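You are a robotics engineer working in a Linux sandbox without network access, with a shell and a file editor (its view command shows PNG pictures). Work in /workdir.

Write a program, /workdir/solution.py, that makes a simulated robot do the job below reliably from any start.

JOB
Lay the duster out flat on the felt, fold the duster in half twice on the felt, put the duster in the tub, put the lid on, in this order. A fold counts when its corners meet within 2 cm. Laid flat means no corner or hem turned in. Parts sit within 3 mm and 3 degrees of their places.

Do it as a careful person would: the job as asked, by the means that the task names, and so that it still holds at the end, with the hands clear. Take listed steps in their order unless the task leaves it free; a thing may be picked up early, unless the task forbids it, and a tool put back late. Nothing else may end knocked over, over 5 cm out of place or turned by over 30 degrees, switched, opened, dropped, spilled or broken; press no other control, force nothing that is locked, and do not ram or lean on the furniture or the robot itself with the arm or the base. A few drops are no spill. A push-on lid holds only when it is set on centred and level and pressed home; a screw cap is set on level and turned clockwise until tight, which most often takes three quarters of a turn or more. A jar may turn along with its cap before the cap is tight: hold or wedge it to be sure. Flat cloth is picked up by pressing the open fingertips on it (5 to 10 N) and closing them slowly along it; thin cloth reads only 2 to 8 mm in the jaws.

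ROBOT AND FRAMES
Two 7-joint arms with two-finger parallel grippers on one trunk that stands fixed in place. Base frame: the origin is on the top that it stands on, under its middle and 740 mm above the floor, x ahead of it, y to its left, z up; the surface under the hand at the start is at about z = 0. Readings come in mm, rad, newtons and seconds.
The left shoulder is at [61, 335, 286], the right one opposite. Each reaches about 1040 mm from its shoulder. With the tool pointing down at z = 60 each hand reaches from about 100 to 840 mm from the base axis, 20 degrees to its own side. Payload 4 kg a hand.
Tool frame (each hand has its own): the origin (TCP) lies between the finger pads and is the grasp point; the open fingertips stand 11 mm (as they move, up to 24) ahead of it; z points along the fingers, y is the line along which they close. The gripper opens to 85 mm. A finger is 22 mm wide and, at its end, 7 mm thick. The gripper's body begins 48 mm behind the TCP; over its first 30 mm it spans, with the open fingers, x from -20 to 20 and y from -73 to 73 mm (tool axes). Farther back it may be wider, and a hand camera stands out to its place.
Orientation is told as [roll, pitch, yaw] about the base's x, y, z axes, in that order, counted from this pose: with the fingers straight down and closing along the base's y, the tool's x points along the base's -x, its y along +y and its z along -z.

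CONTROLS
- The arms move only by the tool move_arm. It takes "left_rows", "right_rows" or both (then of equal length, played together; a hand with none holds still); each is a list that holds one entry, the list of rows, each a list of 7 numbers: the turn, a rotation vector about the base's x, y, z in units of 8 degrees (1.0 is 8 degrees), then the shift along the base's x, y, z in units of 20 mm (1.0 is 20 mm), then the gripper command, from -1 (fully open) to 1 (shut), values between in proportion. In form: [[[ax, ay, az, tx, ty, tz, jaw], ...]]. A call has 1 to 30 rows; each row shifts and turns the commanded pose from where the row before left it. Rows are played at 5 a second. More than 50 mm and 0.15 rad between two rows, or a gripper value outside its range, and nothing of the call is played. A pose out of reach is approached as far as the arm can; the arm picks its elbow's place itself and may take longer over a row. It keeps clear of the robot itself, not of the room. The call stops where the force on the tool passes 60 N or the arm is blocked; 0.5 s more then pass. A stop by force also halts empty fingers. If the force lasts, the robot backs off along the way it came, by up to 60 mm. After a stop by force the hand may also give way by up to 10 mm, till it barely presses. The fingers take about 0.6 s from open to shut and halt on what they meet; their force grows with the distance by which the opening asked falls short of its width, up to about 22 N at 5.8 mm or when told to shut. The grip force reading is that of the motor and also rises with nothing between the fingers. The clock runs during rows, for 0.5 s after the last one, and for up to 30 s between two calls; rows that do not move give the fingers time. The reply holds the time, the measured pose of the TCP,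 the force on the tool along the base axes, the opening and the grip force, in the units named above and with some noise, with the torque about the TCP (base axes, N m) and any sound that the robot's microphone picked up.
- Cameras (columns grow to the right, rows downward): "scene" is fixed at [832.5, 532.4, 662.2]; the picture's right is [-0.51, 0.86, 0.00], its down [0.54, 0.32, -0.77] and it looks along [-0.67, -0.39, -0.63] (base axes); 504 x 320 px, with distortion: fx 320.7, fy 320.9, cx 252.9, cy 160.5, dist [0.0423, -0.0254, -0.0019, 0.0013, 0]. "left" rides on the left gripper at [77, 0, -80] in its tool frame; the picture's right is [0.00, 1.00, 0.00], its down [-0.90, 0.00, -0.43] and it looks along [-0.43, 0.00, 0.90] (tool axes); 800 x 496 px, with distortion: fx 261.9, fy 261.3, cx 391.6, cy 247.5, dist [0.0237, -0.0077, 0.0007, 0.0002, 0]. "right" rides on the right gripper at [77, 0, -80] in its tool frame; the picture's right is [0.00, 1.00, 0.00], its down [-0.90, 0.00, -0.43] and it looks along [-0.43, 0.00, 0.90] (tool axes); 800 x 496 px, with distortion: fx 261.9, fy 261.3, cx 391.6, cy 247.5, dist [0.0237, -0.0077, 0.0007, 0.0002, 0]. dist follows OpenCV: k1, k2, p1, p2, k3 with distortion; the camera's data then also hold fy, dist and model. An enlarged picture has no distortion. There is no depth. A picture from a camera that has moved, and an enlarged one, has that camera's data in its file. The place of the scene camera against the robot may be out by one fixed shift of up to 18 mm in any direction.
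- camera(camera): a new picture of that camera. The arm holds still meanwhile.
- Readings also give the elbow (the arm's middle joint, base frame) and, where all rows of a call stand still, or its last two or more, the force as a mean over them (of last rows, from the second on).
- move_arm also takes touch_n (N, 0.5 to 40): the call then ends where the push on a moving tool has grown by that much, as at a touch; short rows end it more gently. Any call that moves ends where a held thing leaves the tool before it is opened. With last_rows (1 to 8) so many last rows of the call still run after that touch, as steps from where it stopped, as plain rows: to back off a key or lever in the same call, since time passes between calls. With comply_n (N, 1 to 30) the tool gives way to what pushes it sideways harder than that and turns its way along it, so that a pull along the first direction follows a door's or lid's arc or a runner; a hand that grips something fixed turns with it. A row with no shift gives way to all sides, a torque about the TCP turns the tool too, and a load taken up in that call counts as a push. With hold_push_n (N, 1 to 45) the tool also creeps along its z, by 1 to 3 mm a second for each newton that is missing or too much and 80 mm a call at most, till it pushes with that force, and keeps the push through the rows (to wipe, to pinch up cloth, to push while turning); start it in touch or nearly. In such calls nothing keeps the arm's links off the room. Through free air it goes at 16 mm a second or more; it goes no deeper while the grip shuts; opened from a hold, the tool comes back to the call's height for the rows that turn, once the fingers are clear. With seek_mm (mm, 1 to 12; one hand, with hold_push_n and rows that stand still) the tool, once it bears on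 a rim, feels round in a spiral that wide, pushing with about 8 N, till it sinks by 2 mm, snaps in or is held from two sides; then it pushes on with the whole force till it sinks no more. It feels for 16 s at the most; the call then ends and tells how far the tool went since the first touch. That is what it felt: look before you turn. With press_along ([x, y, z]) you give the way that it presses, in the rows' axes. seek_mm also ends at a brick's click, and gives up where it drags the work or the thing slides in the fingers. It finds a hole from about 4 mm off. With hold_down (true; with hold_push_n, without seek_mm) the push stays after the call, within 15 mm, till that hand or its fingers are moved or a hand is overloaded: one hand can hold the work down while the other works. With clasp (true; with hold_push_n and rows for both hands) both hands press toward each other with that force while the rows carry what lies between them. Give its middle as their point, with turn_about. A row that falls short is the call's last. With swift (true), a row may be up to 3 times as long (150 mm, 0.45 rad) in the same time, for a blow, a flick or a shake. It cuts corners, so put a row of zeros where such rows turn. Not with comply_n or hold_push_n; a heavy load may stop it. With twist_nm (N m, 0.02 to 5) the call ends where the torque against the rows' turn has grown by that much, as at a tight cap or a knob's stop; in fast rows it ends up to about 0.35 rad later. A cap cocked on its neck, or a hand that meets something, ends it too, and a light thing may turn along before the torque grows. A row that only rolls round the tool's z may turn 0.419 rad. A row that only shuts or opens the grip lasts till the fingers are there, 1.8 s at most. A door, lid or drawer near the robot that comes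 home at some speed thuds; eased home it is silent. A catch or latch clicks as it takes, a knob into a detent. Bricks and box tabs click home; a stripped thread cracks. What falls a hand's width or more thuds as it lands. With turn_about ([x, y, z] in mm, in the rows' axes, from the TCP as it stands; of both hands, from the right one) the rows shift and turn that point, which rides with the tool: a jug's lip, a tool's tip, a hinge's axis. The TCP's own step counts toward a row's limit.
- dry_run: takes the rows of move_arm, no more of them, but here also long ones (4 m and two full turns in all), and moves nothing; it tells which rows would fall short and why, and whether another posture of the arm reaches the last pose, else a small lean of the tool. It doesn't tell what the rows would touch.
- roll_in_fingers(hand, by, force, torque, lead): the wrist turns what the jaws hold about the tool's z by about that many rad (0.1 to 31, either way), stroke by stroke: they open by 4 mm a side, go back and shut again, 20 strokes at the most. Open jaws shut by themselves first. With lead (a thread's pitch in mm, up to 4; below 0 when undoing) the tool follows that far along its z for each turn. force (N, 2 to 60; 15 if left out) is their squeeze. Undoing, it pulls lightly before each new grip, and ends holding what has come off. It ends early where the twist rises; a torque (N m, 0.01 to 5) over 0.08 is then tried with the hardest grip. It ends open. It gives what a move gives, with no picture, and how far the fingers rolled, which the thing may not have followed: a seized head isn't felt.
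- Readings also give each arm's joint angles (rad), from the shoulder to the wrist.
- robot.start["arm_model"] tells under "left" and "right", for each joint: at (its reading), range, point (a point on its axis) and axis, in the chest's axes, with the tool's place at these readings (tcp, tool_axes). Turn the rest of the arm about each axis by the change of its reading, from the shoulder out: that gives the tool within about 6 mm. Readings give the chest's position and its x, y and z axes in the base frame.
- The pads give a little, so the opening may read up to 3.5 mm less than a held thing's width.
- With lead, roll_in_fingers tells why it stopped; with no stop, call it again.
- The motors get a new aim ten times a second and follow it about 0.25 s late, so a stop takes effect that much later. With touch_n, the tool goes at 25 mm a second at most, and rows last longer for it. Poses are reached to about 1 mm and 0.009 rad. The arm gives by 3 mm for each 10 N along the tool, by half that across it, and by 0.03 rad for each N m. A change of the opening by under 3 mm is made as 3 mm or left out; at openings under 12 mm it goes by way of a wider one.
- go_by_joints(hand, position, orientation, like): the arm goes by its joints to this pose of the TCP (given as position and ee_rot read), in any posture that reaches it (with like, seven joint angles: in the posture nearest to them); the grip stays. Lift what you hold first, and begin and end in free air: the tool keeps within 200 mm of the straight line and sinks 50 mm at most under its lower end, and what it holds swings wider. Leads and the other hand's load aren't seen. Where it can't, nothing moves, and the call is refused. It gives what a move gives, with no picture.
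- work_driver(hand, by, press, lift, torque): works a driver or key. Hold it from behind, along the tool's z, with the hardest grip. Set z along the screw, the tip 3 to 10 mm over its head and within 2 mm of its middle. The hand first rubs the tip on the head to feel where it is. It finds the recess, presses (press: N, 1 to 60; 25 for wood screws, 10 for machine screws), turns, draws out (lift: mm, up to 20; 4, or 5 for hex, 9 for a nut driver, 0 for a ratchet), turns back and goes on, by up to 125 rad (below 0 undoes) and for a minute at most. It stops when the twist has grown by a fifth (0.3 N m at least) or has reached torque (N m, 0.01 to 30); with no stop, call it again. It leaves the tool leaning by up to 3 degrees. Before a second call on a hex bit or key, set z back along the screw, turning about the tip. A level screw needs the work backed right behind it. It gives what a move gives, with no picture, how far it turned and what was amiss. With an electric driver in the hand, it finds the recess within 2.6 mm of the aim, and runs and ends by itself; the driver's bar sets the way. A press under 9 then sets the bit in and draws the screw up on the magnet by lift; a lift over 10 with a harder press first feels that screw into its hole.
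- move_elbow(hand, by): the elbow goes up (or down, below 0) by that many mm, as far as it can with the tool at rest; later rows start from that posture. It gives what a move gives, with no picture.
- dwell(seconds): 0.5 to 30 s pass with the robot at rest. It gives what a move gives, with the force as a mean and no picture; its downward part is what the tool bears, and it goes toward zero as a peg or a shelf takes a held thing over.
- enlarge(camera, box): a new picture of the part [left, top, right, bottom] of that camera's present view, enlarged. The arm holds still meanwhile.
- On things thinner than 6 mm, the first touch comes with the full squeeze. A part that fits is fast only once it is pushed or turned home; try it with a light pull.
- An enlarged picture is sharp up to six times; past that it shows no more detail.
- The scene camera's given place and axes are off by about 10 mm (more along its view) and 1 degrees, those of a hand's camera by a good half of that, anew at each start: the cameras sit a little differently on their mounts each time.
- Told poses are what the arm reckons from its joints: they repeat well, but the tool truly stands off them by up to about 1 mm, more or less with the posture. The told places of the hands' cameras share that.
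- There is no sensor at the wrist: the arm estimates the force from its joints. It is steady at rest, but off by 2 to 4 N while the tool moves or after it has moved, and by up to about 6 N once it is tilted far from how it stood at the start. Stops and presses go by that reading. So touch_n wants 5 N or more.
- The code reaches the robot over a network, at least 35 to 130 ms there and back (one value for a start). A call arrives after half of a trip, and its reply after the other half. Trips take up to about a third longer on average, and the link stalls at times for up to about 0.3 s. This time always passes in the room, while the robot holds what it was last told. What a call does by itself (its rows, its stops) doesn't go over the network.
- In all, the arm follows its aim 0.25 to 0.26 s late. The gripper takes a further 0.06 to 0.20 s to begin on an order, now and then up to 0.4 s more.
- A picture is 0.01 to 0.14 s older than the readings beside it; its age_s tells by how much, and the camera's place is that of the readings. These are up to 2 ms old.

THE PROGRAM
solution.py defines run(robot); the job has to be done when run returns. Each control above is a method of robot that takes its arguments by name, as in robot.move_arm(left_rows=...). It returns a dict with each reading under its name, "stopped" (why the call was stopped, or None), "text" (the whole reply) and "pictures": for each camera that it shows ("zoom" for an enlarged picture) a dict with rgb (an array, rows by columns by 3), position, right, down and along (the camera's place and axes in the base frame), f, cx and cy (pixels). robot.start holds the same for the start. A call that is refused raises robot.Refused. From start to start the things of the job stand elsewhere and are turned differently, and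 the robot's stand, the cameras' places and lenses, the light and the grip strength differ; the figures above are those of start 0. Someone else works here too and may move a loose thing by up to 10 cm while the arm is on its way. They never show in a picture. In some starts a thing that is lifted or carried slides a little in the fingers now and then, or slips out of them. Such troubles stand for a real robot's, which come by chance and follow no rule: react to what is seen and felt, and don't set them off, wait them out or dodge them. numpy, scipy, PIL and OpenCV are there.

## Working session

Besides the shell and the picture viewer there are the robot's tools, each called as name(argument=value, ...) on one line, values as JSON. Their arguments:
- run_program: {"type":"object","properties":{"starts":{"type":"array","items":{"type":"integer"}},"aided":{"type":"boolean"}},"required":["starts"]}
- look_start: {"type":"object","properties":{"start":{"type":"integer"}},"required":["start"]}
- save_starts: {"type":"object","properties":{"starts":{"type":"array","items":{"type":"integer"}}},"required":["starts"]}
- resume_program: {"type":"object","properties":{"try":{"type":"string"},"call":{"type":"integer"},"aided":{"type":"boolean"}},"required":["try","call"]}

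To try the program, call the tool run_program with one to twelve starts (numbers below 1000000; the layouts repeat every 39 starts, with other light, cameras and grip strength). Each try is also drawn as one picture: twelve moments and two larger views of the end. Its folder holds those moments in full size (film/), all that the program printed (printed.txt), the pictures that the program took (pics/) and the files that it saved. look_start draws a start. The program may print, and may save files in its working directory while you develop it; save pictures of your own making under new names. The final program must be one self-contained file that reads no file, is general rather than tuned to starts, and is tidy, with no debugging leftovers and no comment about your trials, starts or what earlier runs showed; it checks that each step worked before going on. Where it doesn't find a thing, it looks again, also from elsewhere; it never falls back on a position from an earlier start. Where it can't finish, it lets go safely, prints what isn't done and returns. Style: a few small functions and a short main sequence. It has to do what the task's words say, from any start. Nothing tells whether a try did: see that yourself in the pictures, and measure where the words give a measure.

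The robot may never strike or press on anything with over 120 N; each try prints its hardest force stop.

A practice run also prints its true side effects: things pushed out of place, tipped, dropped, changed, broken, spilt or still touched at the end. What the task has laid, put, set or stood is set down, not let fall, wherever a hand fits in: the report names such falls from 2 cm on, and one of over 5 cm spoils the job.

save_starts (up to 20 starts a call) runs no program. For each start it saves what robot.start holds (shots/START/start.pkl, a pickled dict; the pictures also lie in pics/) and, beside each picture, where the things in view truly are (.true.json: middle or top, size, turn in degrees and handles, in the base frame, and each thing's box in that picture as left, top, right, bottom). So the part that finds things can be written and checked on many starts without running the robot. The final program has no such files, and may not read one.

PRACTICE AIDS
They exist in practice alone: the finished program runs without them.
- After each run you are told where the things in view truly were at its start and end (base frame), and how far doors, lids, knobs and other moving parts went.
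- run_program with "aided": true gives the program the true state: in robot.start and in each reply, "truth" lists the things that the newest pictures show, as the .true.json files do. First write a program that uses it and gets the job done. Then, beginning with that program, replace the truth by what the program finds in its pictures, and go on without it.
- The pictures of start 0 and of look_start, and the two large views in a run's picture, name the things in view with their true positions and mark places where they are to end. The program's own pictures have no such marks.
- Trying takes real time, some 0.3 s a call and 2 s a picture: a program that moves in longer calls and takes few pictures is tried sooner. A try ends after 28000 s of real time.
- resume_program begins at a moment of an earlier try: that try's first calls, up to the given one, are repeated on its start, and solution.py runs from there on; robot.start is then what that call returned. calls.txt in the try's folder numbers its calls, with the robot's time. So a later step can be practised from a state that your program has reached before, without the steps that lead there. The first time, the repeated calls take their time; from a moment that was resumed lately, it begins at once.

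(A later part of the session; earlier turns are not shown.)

```bash
cd /workdir; python dev/seq.py 138 | cut -c1-900; tail -25 runs/138_start129/log.txt | cut -c1-220; grep -n -B3 -A8 "area 0.21" runs/138_start145/log.txt | cut -c1-220 | head -40
```

```text
138_start119 36:25/2d6 90:58/2d1 133:96/F 175:49[S1]/F 212:27[P0 33]
     /1d10 249:38/2d4 292:82/2d1 336:93/sw/sw/sw 383:94/T/2d0 422:73/2d0 463:96/sw 479:95/T/2d0 515:67/sw 532:67/2d0!hold 560:67/2d4 603:64/2d0!hold 634:65/2d3 680:67/2d0!hold 708:68/2d3 752:68/2d1 802:95/sw 824:96/F!tuck 908:96/2d0!hold 938:97/2d2 980:96/sw 996:96/F 1042:48[S1]/F 1078:29[P0 80]
     /1d10 1123:53/2d3 1162:73/2d0 1199:94/sw 1215:94/sm 1249:93/2d1 1286:93/sm 1308:93/T!reach 1314:93/sm 1360:92/2d0 1398:91/sw 1416:89/2d1 1453:95/sw 1469:95/sm EXC SystemError('time limit') [('run', 1
138_start121 30:23/1d10!hold 68:24/1d16!hold 97:25/1d22 135:35/2d3 194:80/2d0 238:92/sw/sw 271:94/T/2d0 312:72/sw!the right hand did not 340:73/2d2 388:71/2d3 440:92/sm 470:96/F!tuck 532:96/F!tuck 599:94/2d2 647:97/sw!the right hand did not 672:96/sw!the right hand did not 703:91/2d4 763:95/sw!the right hand did not 789:96/F!corner 806:95/2d1 843:97/sw!the right hand did not 878:36/2d6 938:37/2d5!the left hand did not  1008:44/2d4!hold 1046:45/2d4 1088:58/2d3!noway 1114:58/2d5 1155:47/2d3 1202:46/2d4!noway 1229:47/2d5!the left hand did not  1284:49/1d11 1324:31/2d4 1382:37/2d10!noway 1407:38/2d7 1455:39/2d7!noway 1486:39/2d8 EXC SystemError('time limit') [('run', 1
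138_start122 79:23/2d9 157:35/2d2 198:89/sw/sw 236:94/T/2d0 274:64/2d1!hold 300:65/2d0 356:66/2d2!hold 390:67/2d3 428:94/sw 448:94/sm 478:95/F 515:49[S1]/F 548:25[P0 38]
     /1d10 584:34/2d1 634:43/2d2!hold 689:45/2d5!hold 751:45/2d5 799:48/2d3 840:50/2d4!hold 876:52/2d4 922:49/2d3 968:79/2d2!hold 1000:85/2d3 1043:94/sw/sw 1075:94/T/2d0 1109:68/sw 1133:68/2d3!hold 1165:68/2d0!slip 1217:28/2d2 1285:32/2d2 1321:74/2d5 1359:83/2d5 1402:92/sw/sw 1439:91/T/2d0 1472:67/sw 1487:68/2d0 EXC SystemError('time limit') [('run', 1
138_start124 31:24/2d4!noway 67:26/1d17 108:35/2d3!slip 153:26/2d6!noway 183:26/2d2!the left hand did not  241:49/2d4 294:77/2d7 345:84/2d2!noway 375:85/2d5!noway 401:86/2d3!noway 435:86/2d6!noway 466:84/2d3!noway 495:85/2d4!no clear way for the r 533:85/2d4!noway 565:84/2d5!noway 592:84/2d5 644:88/sw/sw/sw/sw 712:82/2d4!noway 737:84/2d3!noway 766:83/2d3!the right hand did not 812:23/2d7!noway 859:35/2d4!noway 889:34/2d5!noway 949:37/2d5!noway 982:36/2d7!noway 1013:37/2d4!noway 1044:36/2d5!the right hand did not 1088:43/2d6!no clear way for the r 1121:43/2d5!noway 1151:44/2d3!noway 1184:44/2d3!the left hand did not  1250:52/2d5!noway 1283:51/2d7!noway 1314:52/2d5!noway 1343:52/2d5 1403:52/2d3 1442:69/2d3 1486:85/T/2d0 EXC IndexError('list index out of range'
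138_start126 43:26/1d11 103:34/2d5 152:79/2d1 190:95/sw 208:94/sm 241:95/T/2d0 278:68/sw 296:68/2d0 340:96/sw/sw 373:97/T/2d0 409:69/2d1!hold 437:68/2d0 476:66/2d2 528:92/sw/sw 565:92/T/2d0 602:63/sw 617:64/2d0!hold 646:66/2d1 693:66/2d2 736:96/sw 757:95/sm 791:98/F 835:48[S1]/F!moved 851:48[S1]/F!moved 869:48[S1]/F 902:25[P0 20]
     /1d11 936:44/2d5 980:87/2d3 1028:85/T/2d0 1065:53/sw 1080:53/2d8 1121:59/2d3 1164:92/sw/sw 1198:94/sm 1248:95/T/2d0 1286:66/sw 1302:66/2d0 1346:95/sw 1365:95/sm 1387:97/T/2d0 1421:73/2d0 1459:95/sw/sw 1493:97/T/2d0 EXC SystemError('time limit') [('run', 1
138_start129 38:22/2d3 80:47/2d3 124:68/2d2 159:95/sw 176:96/2d1 212:96/F 256:50[S1]/F 291:28[P0 74]
     /1d10 326:42/2d3 371:40/2d5 406:52/2d4 450:49/2d5 496:73/2d2 540:76/2d1 577:95/F 621:49[S0]/2d0 665:42/2d1 716:45/2d2 757:44/2d3 805:45/2d2!hold 836:46/2d3 880:46/2d1 926:46/2d4 982:49/2d3 1018:90/sw/sw/sw 1062:93/T/2d0 1094:66/2d1 1130:95/sw/sw 1158:95/sm 1175:97/F 1215:50[S1]/F 1251:26[P0 34]
     /1d11 1284:58/2d3 1326:93/sw/sw!the duster is not to b 1438:03/1d17!none 1482:03/1d24 EXC SystemError('time limit') [('run', 1
138_start134 53:24/1d10 104:38/2d1!no clear way for the r 143:38/2d1 182:74/2d2!hold 208:74/2d5 251:72/2d2 291:91/sw/sw 322:91/T/2d0 358:67/sw 375:67/2d3 413:96/F!tuck 479:93/sw/sw 517:95/F 554:49[S1]/F!the left hand did not  593:13[S0]/1d14 658:37/2d4 708:56/2d4 750:91/sw 771:92/T/2d0 807:66/sw 828:67/2d2 873:93/sw 892:94/sm 942:98/F!the left hand did not  1015:95/sw 1038:95/F 1078:46[S1]/F!the left hand did not  1119:20[S0]/2d7!noway 1168:21/2d6!noway 1210:17/2d8 1260:32/2d4 1302:54/2d3 1344:75/2d5 1385:67/2d5 1430:67/2d5 1477:72/2d4 EXC SystemError('time limit') [('run', 1
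138_start136 35:25/1d11 86:43/2d2!hold 114:45/2d3 166:95/sw 183:95/F 221:48[S1]/F 255:26[P0 76]
     /1d14 292:45/2d2 336:81/2d1 382:92/sw/sw/sw 426:94/T/2d0 461:72/2d2 502:97/F 543:47[S1]/F 577:26[P0 35]
     /1d13 611:41/2d2 650:58/2d2 693:35/2d4 736:71/2d2 777:89/sw/sw/sw 822:90/T!reach 828:90/sw/sw 860:66/2d5 904:94/sw/sw 938:94/T/2d0 978:68/sw 994:69/2d0 1034:95/sw 1050:96/F 1094:49[S1]/F 1128:26[P0 70]
     /1d11 1162:54/2d2 1217:95/sw/sw 1247:96/T!reach 1253:96/sw/sw 1288:96/2d0 1326:94/sw/sw/sw 1375:95/T/2d0 1408:67/sw 1424:57/2d1 1466:93/sw 1483:93/sm EXC SystemError('time limit') [('run', 1
138_start137 38:23/1d11 83:36/2d1 129:49/2d3!slip 166:32/2d3 217:33/2d5 259:50/2d2 305:71/2d2 357:91/sw 373:92/sm 418:97/F!tuck 489:97/F 531:49[S1]/F!moved 554:50[S1]/F!moved 573:50[S1]/F 608:24[P1 18]
     [tubbed 1 SPREAD 19]/1d0 679:41/2d4 724:52/2d2 767:86/2d1 810:91/sw/sw/sw 858:94/T/2d0 892:67/sw 911:69/2d2 963:96/sw/sw 995:96/2d0!hold 1026:95/2d3!slip 1064:32/2d7 1113:58/2d1 1162:92/sw/sw/sw 1210:94/T/2d0 1242:67/sw 1259:57/2d3 1301:95/sw/sw 1332:95/T/2d0 1372:68/sw 1391:67/2d1 1435:97/sw 1457:97/sm 1478:97/F EXC SystemError('time limit') [('run', 1
138_start143 28:22/2d5 79:54/2d1 120:94/sw 136:94/sm 173:96/F 209:50[S1]/F 240:26[P0 46]
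     /1d11 274:44/2d1 318:49/2d1 367:45/2d1 408:45/2d4 443:45/2d4 483:49/2d3 519:52/2d3 560:88/2d2 596:94/sw 612:95/F 647:47[S1]/F 686:26[P0 37]
     /1d13 719:34/2d2 762:53/2d1 801:93/sw/sw 832:95/T/2d0 873:70/2d1 908:95/2d1 943:96/F 981:50[S1]/F 1012:27[P0 75]
     /1d10 1045:31/2d5 1088:38/2d6 1129:87/2d1!slip 1168:43/2d6 1217:50/2d5 1266:57/2d3 1307:70/2d2 1352:71/2d4 1396:90/2d4!hold 1426:89/sw/sw 1459:92/2d3!slip 1497:84/2d5 EXC SystemError('time limit') [('run', 1
138_start145 51:25/2d5!noway 86:25/1d17 136:31/2d4 185:42/2d5 231:41/2d5 273:40/2d5 314:42/2d4 349:46/2d6 390:46/2d6 441:30/2d2 483:47/2d2 523:46/2d3 560:47/2d5 600:88/2d2 640:93/sm 694:95/F 737:48[S1]/F 773:29[P0 92]
     /2d8 809:27/2d8 850:48/2d5 889:69/2d3 932:86/2d2 967:89/sw/sw/sw 1021:21/1d12 1070:33/2d4 1124:36/2d6 1174:57/2d3 1213:64/2d2 1249:90/sw/sw 1294:79/2d5 1346:89/sw/sw 1402:93/T/2d0 1440:67/sw 1457:67/2d0 1497:94/sw EXC SystemError('time limit') [('run', 1
138_start148 33:24/2d4 81:57/2d4 119:86/2d1 166:94/sm 198:94/T/2d0 235:67/2d0 275:96/sw 292:97/F 337:49[S1]/F 371:30[P0 112]
     /1d11 406:45/2d1 449:49/2d2 489:76/2d3 526:90/sw 543:94/T/2d0 571:66/sw 587:55/2d1!hold 614:60/2d0 652:62/2d2 689:63/2d2!slip 729:26/2d5 774:41/2d2 816:50/2d3 858:92/sw/sw 887:95/T/2d0 927:65/sw 943:66/2d1 980:97/F 1022:49[S1]/F 1056:25[P1 17]
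     [tubbed 1 SPREAD 23]
[2591]   pinched n 673 [('l', 2.5, (2.7), 7.8), ('r', 2.5, (1.3), 7.8)]
[2595]   tried [('r', 2.5), ('l', 2.0)]
[2610] 678 touch row 5 (right hand):
[2611]   stretch 0 181->190 2.0 2.0
[2623]   wipe [('r', 2.5, '(597,247,6 y-95 l22)'), ('l', 2.0, '(466,381,3 y-180 l1)')]
[2638] #34 n688 t1326 area 0.935 open 0.93 6
[2638]   sweep n 688 13
[2651]   sweep n 695 24
[2706] hitch: no clear way for the left and right arm ['look_down', 'view_from', 'go', 'travel'] 714
[2735] hitch: no clear way for the left and right arm ['look_down', 'view_from', 'go', 'travel'] 725
[2772] 737 elbow right [49.2, -431.0, 694.0]
[2786] 745 elbow right [142.0, -232.0, 687.1]
[2790] hitch: the duster is not to be seen ['tidy', 'sweep_corners', 'outline', 'outline'] 749
[2790] HITCH 749 the duster is not to be seen
[2819] #35 n770 t1438 area 0.038 open 0.33 [(60, 1), (47, 15), (102, 7)]
[2820]   move V3 doubt 17.4 l(537,-252,0 y-296 l28) -> l(520,436,2 y-196 l0) 0.7s
[2829] 773 elbow right [80.0, -240.1, 696.1]
[2838]   wipe [('l', 0.0, '(500,-264,-52 y-297 l28)')]
[2842] hitch: the pinch took nothing ['flatten', 'spread', 'pinch', 'pinch'] 782
[2842] HITCH 782 the pinch took nothing
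[2853] #36 n792 t1482 area 0.037 open 0.33 [(53, 3), (54, 8), (96, 8)]
[2854]   move V3 doubt 24.3 l(377,-173,0 y-274 l0) -> l(430,118,2 y-196 l0) 0.4s
[2873]   wipe [('l', 0.0, '(407,-174,-44 y-274 l0)')]
[2873] EXC SystemError('time limit') [('run', 1619), ('fold_and_stow', 1475), ('flatten', 1116), ('spread', 982), ('pinch', 1666), ('pinch', 834), ('wipe_off', 1754), ('wipe_off', 864), ('rub', 450), ('play', 413), ('g',
[2873] end t 1500.6 calls 802 [(0.23), (0.47), (0.68), (0.95), (0.97), (0.96), (0.51), (0.29), (0.42), (0.41), (0.53), (0.5), (0.74), (0.77), (0.95), (0.5), (0.42), (0.46), (0.45), (0.46), (0.46), (0.46), (0.47), (0.5), 
175-[1794]   sweep n 496 21
176-[1811]   sweep n 503 11
177-[1829]   sweep n 510 32
178:[1880] #24 n526 t1021 area 0.219 open 0.23 [(84, 1), (103, 3), (101, 2), (51, 9), (123, -1)]
179-[1887]   move V3 doubt 12.8 l(347,404,0 y-228 l7) -> l(227,-104,2 y-195 l0) 6.7s
180-[1901] 530 touch row 4 (left hand): 
181-[1914]   pinched n 531 [('l', 2.9, (13.0), 8.2)]
182-[1920]   tried [('l', 2.9)]
183-[1968]   wipe [('l', 2.9, '(227,-104,4 y-195 l0)')]
184-[2009]   TRACK tub 0 lid 67
185-[2009] #25 n551 t1070 area 0.331 open 0.33 [(78, 7), (141, 0), (131, -1), (93, -1), (140, -3)]
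186-[2010]   move V3 doubt 4.5 l(182,88,0 y-185 l14) r(185,-125,0 y-219 l28) -> l(110,-7,2 y-137 l14) r(269,-149,2 y-172 l7) 1.3s
```

```bash
cd /workdir; ls runs/138_start129/pics | tail -12; ls runs/138_start145/pics | grep -E "^(49|50|51|52)"; sed -n '686,712p' runs/138_start129/calls.txt | cut -c1-200; sed -n '508,527p' runs/138_start145/calls.txt | cut -c1-200; cat dev/mont.py
```

```text
820_right.json
820_right.png
823_right.json
823_right.png
826_zoom.json
826_zoom.png
829_zoom.json
829_zoom.png
848_zoom.json
848_zoom.png
851_zoom.json
851_zoom.png
505_zoom.json
505_zoom.png
526_zoom.json
526_zoom.png
686 1321.4 s dry_run
687 1326.3 s move_arm
688 1326.3 s enlarge
689 1327.8 s move_arm
690 1328.0 s dry_run
691 1331.5 s move_arm
692 1332.7 s move_arm
693 1334.2 s move_arm
694 1337.8 s move_arm
695 1338.9 s move_arm
696 1340.9 s move_arm
697 1341.0 s dry_run
698 1344.8 s move_arm
699 1345.9 s move_arm
700 1347.3 s move_arm
701 1351.9 s move_arm
702 1353.0 s move_arm
703 1353.2 s dry_run
704 1356.2 s move_arm
705 1356.2 s enlarge
706 1356.3 s camera
707 1356.4 s camera
708 1356.5 s camera
709 1357.0 s dry_run
710 1361.6 s move_arm
711 1361.6 s enlarge
712 1361.8 s camera
508 991.2 s move_arm
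509 994.8 s move_arm
510 996.1 s move_arm
511 997.7 s move_arm
512 998.0 s dry_run
513 1003.8 s move_arm
514 1005.0 s move_arm
515 1006.6 s move_arm
516 1011.6 s move_arm
517 1012.8 s move_arm
518 1013.0 s dry_run
519 1017.8 s move_arm
520 1017.9 s enlarge
521 1018.1 s camera
522 1018.2 s camera
523 1018.4 s camera
524 1018.7 s dry_run
525 1021.1 s move_arm
526 1021.3 s enlarge
527 1026.9 s dry_run
import sys,glob,cv2,numpy as np
d=sys.argv[1]; pat=sys.argv[2] if len(sys.argv)>2 else 'x*.png'; cols=int(sys.argv[3]) if len(sys.argv)>3 else 3
import os
if not os.path.isdir(d): d=sorted(glob.glob(f'/workdir/runs/{d}*'))[-1]
fs=sorted(glob.glob(d+'/'+pat)); W=int(sys.argv[4]) if len(sys.argv)>4 else 520; H=int(W*0.68); ims=[]
for f in fs:
    im=cv2.imread(f); k=min(W/im.shape[1],H/im.shape[0]); im=cv2.resize(im,None,fx=k,fy=k,interpolation=cv2.INTER_AREA)
    o=np.zeros((H,W,3),np.uint8); o[:im.shape[0],:im.shape[1]]=im[:H,:W]; cv2.putText(o,os.path.basename(f)[:-4],(3,H-5),0,0.4,(0,255,255),1); ims.append(o)
while len(ims)%cols: ims.append(np.zeros((H,W,3),np.uint8))
cv2.imwrite('/workdir/view/m.png',np.vstack([np.hstack(ims[i:i+cols]) for i in range(0,len(ims),cols)]))
```

```bash
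cd /workdir; ls runs/138_start129/pics | grep png | tail -32 | tr '\n' ' '; echo; ls runs/138_start145/pics | grep png | tr '\n' ' ' | cut -c1-1500; cat dev/picn.py
```

```text
693_left.png 694_right.png 699_scene.png 707_zoom.png 708_zoom.png 724_zoom.png 747_zoom.png 764_zoom.png 765_scene.png 766_left.png 767_right.png 770_zoom.png 771_scene.png 772_left.png 773_right.png 784_zoom.png 797_zoom.png 798_scene.png 799_left.png 800_right.png 805_zoom.png 806_scene.png 807_left.png 808_right.png 814_zoom.png 817_right.png 820_right.png 823_right.png 826_zoom.png 829_zoom.png 848_zoom.png 851_zoom.png 
000_left.png 000_right.png 000_scene.png 001_scene.png 002_left.png 003_right.png 007_right.png 010_right.png 014_right.png 017_zoom.png 021_left.png 025_left.png 028_left.png 032_zoom.png 037_zoom.png 060_zoom.png 086_zoom.png 115_zoom.png 118_zoom.png 144_zoom.png 166_zoom.png 188_zoom.png 191_zoom.png 213_zoom.png 234_zoom.png 237_zoom.png 260_zoom.png 263_zoom.png 286_zoom.png 308_zoom.png 328_zoom.png 331_zoom.png 352_zoom.png 373_zoom.png 401_zoom.png 405_right.png 406_left.png 414_right.png 415_left.png 422_zoom.png 426_left.png 427_right.png 432_scene.png 440_zoom.png 441_zoom.png 462_zoom.png 484_zoom.png 505_zoom.png 526_zoom.png 547_zoom.png 572_zoom.png 573_scene.png 574_left.png 575_right.png 578_zoom.png 594_zoom.png 597_zoom.png 600_zoom.png 603_zoom.png 625_zoom.png 648_zoom.png 651_zoom.png 671_zoom.png 674_zoom.png 694_zoom.png 714_zoom.png 717_zoom.png 741_zoom.png 770_zoom.png 775_right.png 776_left.png 788_zoom.png 799_zoom.png 820_zoom.png 
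# picn.py TRY:call ... : the pictures of those calls
import sys,glob,json,cv2,numpy as np,os
def pic_of(tr,n):
    L=[l.split() for l in open(f'/workdir/runs/{tr}/calls.txt') if l.split()[0].isdigit()]
    k=[int(l[0]) for l in L if l[-1] in('camera','enlarge')].index(n)
    fs=[f for f in sorted(glob.glob(f'/workdir/runs/{tr}/pics/*.png'),key=lambda f:int(os.path.basename(f).split('_')[0]))]
    fs=[f for f in fs if not os.path.basename(f).startswith('000')]
    return fs[k]
if __name__=='__main__':
    ims=[]
    for a in sys.argv[1:]:
        tr,n=a.split(':'); f=pic_of(tr,int(n)); print(f); im=cv2.resize(cv2.imread(f),(640,397)); cv2.putText(im,a,(3,15),0,0.5,(0,0,255),1); ims.append(im)
    while len(ims)%3: ims.append(ims[0]*0)
    cv2.imwrite('/workdir/view/m.png',np.vstack([np.hstack(ims[i:i+3]) for i in range(0,len(ims),3)]))
```

```bash
cd /workdir; python - <<'E'
import cv2,numpy as np
fs=['138_start129/pics/'+f for f in ('747_zoom','764_zoom','765_scene','766_left','767_right','771_scene')]+['138_start145/pics/'+f for f in ('547_zoom','572_zoom','573_scene')]
ims=[cv2.resize(cv2.imread('runs/'+f+'.png'),(600,380)) for f in fs]
cv2.imwrite('view/m.png',np.vstack([np.hstack(ims[i:i+3]) for i in range(0,9,3)]))
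E
```

```text
(no output)
```

View /workdir/view/m.png

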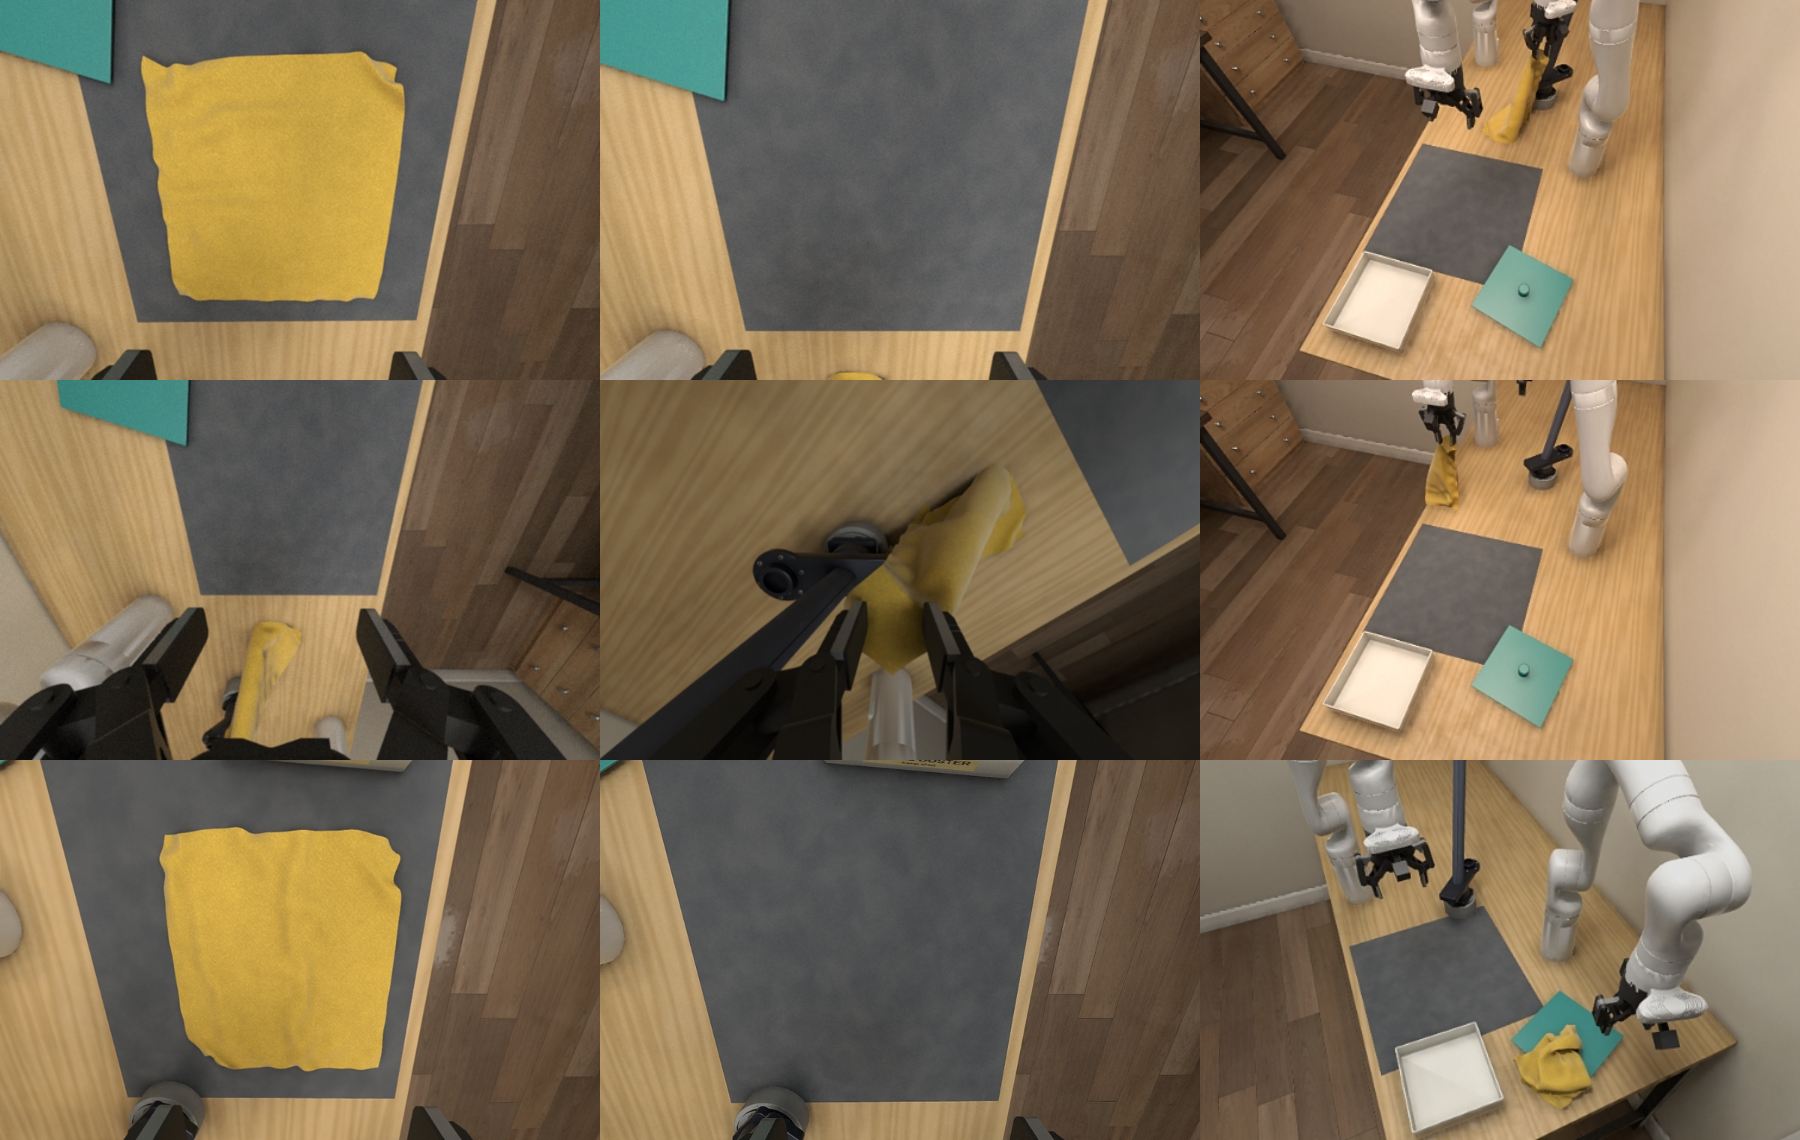

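```bash
cd /workdir; cat dev/l3.py dev/common.py dev/resume.py; cat runs/145_start119/log.txt | cut -c1-250; python dev/mont.py runs/145_start119 'x*.png' 3 600
```

```text
def longway(ring,b):
    q=quad_of(ring); C=(tc(b)@[1,1j,0]).mean(); ways=[-1j*unit(y-x) for x,y in zip(q,np.roll(q,-1))]
    return max(ways,key=lambda w:along(ring.mean()-C,w))
PR=dict(w=34,bite=22,tilt=0.07,splay=0.45,shift=0,fw=44,F=8,snap=1,rise=0,fshift=0)
def crease_holds(hems, fold):
    across = unit(fold - hems)
    grips = [Grip(hems + (PR['bite']-PR['w']/2) * across, across), Grip(fold - 8 * across, 1j * across)]
    return list(product(holds_of(grips, (0, -0.22)), (1j * across, -1j * across)))
def test(spy,b):
    restore(spy,b,0,0); ring=b.outline(); A=b.arms; to_crease=longway(ring,b)
    hems, fold = middle_line(ring, to_crease); across=unit(fold-hems)
    def to_first(way): return 1j * way * np.sign(along(1j * way, across) or 1)
    def onward(middle, way): return stowing_plan(b, middle + 72 * (way + to_first(way)), to_first(way), way, ROUGH_LEANS)[0]
    P, ahead, lay, middle, way = best_fold(b, crease_holds(hems, fold), CREASE_LAY, fold_spots(b, HALF + 30, -140, onward))
    H,F=P; P={H:P[H]._replace(at=P[H].at-PR['shift']*ahead,lean=P[H].lean+PR['tilt']*across),F:P[F]._replace(at=P[F].at-PR['fshift']*ahead)}
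    ac=across*way/ahead; Q0=tc(b); Z0=Q0@[1,1j,0]
    ID['bottom']=[k for k in range(4) if along(Z0[k]-hems,ahead)>0]; ID['outer']=[max(ks,key=lambda k:Q0[k][2]) for ks in (ID['bottom'],[k for k in range(4) if k not in ID['bottom']])]
    def st(tag,w,a,pic=1):
        if pic and PR['snap']: snap(b,tag,middle_of(A.poses())-way*20+22-28j,300,min(A.pose(H).z/2,60)); own(b,H,tag,(250,150,550,400))
        else: spy.camera(camera='scene')
        Q=tc(b); Z=Q@[1,1j,0]; p=A.pose(H)
        log(f'{tag:8s}',spy.n,' '.join(f'({along(p.at-Z[k],w):4.0f},{along(Z[k]-p.at,a):3.0f},{Q[k,2]:3.0f})' for k in order()),'max',max(meet(spy)),[A.state[h+'_opening'] for h in (H,F)],'z',round(p.z),out=True)
    A.jaws.update({H:PR['w'],F:PR['fw']}); b.go({h:backed_off(p,70) for h,p in P.items()}); st('before',ahead,across,0)
    touch_down(b,P); A.rub({H:across*(PR['w']/2-2),F:ahead*(PR['fw']/2-2)},0,PR['F'],6)
    A.follow([raised(A.poses(),7)]*2,4); st('pinched',ahead,across)
    held={h:p._replace(at=A.pose(h).at) for h,p in P.items()}
    held[H]=held[H]._replace(lean=held[H].lean+PR['splay']*across,at=held[H].at-across*PR['rise'])
    path=fold_path(held,ahead,lay,middle,way)
    A.follow(path[:4],25); st('hang',way,ac)
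    A.follow(path[4:],20); st('end',way,ac)
    release_crease(b); b.duster=middle; ring=b.outline(); ID['creases']=[ac,way]; is_folded(b,ring,way,148.5); snap(b,'free',middle+22-28j,260)
def meet(spy):
    d=spy.truth.get('duster')
    if d: C=np.array(d['own_corners']); return [round(np.linalg.norm(C[i]-C[j])) for i,j in ((0,1),(1,2),(2,3),(3,0),(0,2),(1,3))]
K=[0]
def snap(b,tag,at,size=330,z=20):
    p=b.robot.start.get('pictures',{}).get('scene') or SCENE.get('p') or SCENE.setdefault('p',b.robot.camera(camera='scene')['pictures']['scene'])
    d=xyz(at,z)-p['position']; r=d@p['along']; u=p['cx']+p['f']*(d@p['right'])/r; v=p['cy']+p['f']*(d@p['down'])/r; h=p['f']*size/r/2
    im=b.robot.enlarge(camera='scene',box=[int(max(0,u-h)),int(max(0,v-h*.66)),int(min(504,u+h)),int(min(320,v+h*.66))])['pictures']['zoom']['rgb']
    K[0]+=1; cv2.imwrite(f'x{K[0]:02d}_{tag}.png',np.asarray(im)[...,::-1])
SCENE={}
def rel(b,way,tag):
    """true corners in the frame of the way, from the hands' middle"""
    d=b.robot.truth.get('duster'); C=np.array(d['own_corners']); P=(C[:,0]+1j*C[:,1]); m=P.mean(); Q=(P-m)/way
    log(tag,'along',np.round(Q.real).astype(int).tolist(),'across',np.round(Q.imag).astype(int).tolist(),'z',C[:,2].astype(int).tolist(),'max',max(meet(b.robot)),out=True)
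def tc(b): return np.array(b.robot.truth['duster']['own_corners'])
def own(b,hand,tag,box=(330,215,450,325)):
    im=b.robot.enlarge(camera=hand,box=list(box))['pictures']['zoom']['rgb']; K[0]+=1
    im=np.clip(255*(np.asarray(im)/255.)**0.6,0,255).astype(np.uint8); cv2.imwrite(f'x{K[0]:02d}_{tag}.png',im[...,::-1])
def land(b,P,F=8):
    A=b.arms; A.follow([{h:backed_off(p,22) for h,p in P.items()}],20); A.feel([{h:backed_off(p,1) for h,p in P.items()}],5,F)
def restore(spy,b,tr,n):
    """bench as saved at an earlier look"""
    d=pickle.loads(SAVED)
    for k,v in d.items(): setattr(b,k,Square(*v) if k in('felt','tub','lid') else v)
    if isinstance(b.wall,tuple): b.wall=b.wall[0]
    b.arms.state=spy.dwell(seconds=0.5)
    for h in HANDS: b.arms.jaws[h]=round(b.arms.state[h+'_opening']) if b.arms.state[h+'_opening']>12 else 0
[2] 1 LONG dwell 176.6
[2] 138_start119/87 176.6
[6] #1 n5 t180 area 0.495 open 0.51 [(89, 3), (85, 2), (92, 1), (87, 4)]
[8]   fold_spots 166 best 1.8 2s
[8]   best_fold r(350,225,0 y-74 l0) l(466,259,0 y-164 l13) -> r(274,313,11 y-45 l0) l(360,400,11 y-135 l13) 0s
[14] before   8 (-139, -6,  9) (-148, -5,  1) ( 147, -7,  1) ( 147, -1,  1) max 295 [33.6, 44.9] z 70
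[49] pinched  15 (-138,-23,  8) (-147,-21,  1) ( 143, 18,  3) ( 143, 21,  1) max 293 [5.3, 1.7] z 5
[71] hang     18 ( -36,-17, 38) ( -72, 24,  2) (  27,-18, 32) (  14, 48,  1) max 111 [1.7, 1.7] z 159
[98] end      21 (  97,-16,  1) ( 107, 31,  1) ( 137,  5,  8) ( 166, 72,  1) max 112 [1.7, 1.7] z 11
[116] #2 n26 t209 area 0.281 open 0.29 [(99, -1), (97, 1), (103, 0), (110, 1), (93, 2)]
[116]   folded? 148 0 n26 len 192 wid 178 way 135 [73, 74, 46, 48, 41, 113] [(-9, -104), (33, -45), (59, -76), (80, -35)]
[116]   packet 0 sNone SPREAD 113 [(-30, 39), (-20, -8), (11, 18), (39, -50)]
[119] end t 208.9 calls 29 [(0.49), (0.28)]
```

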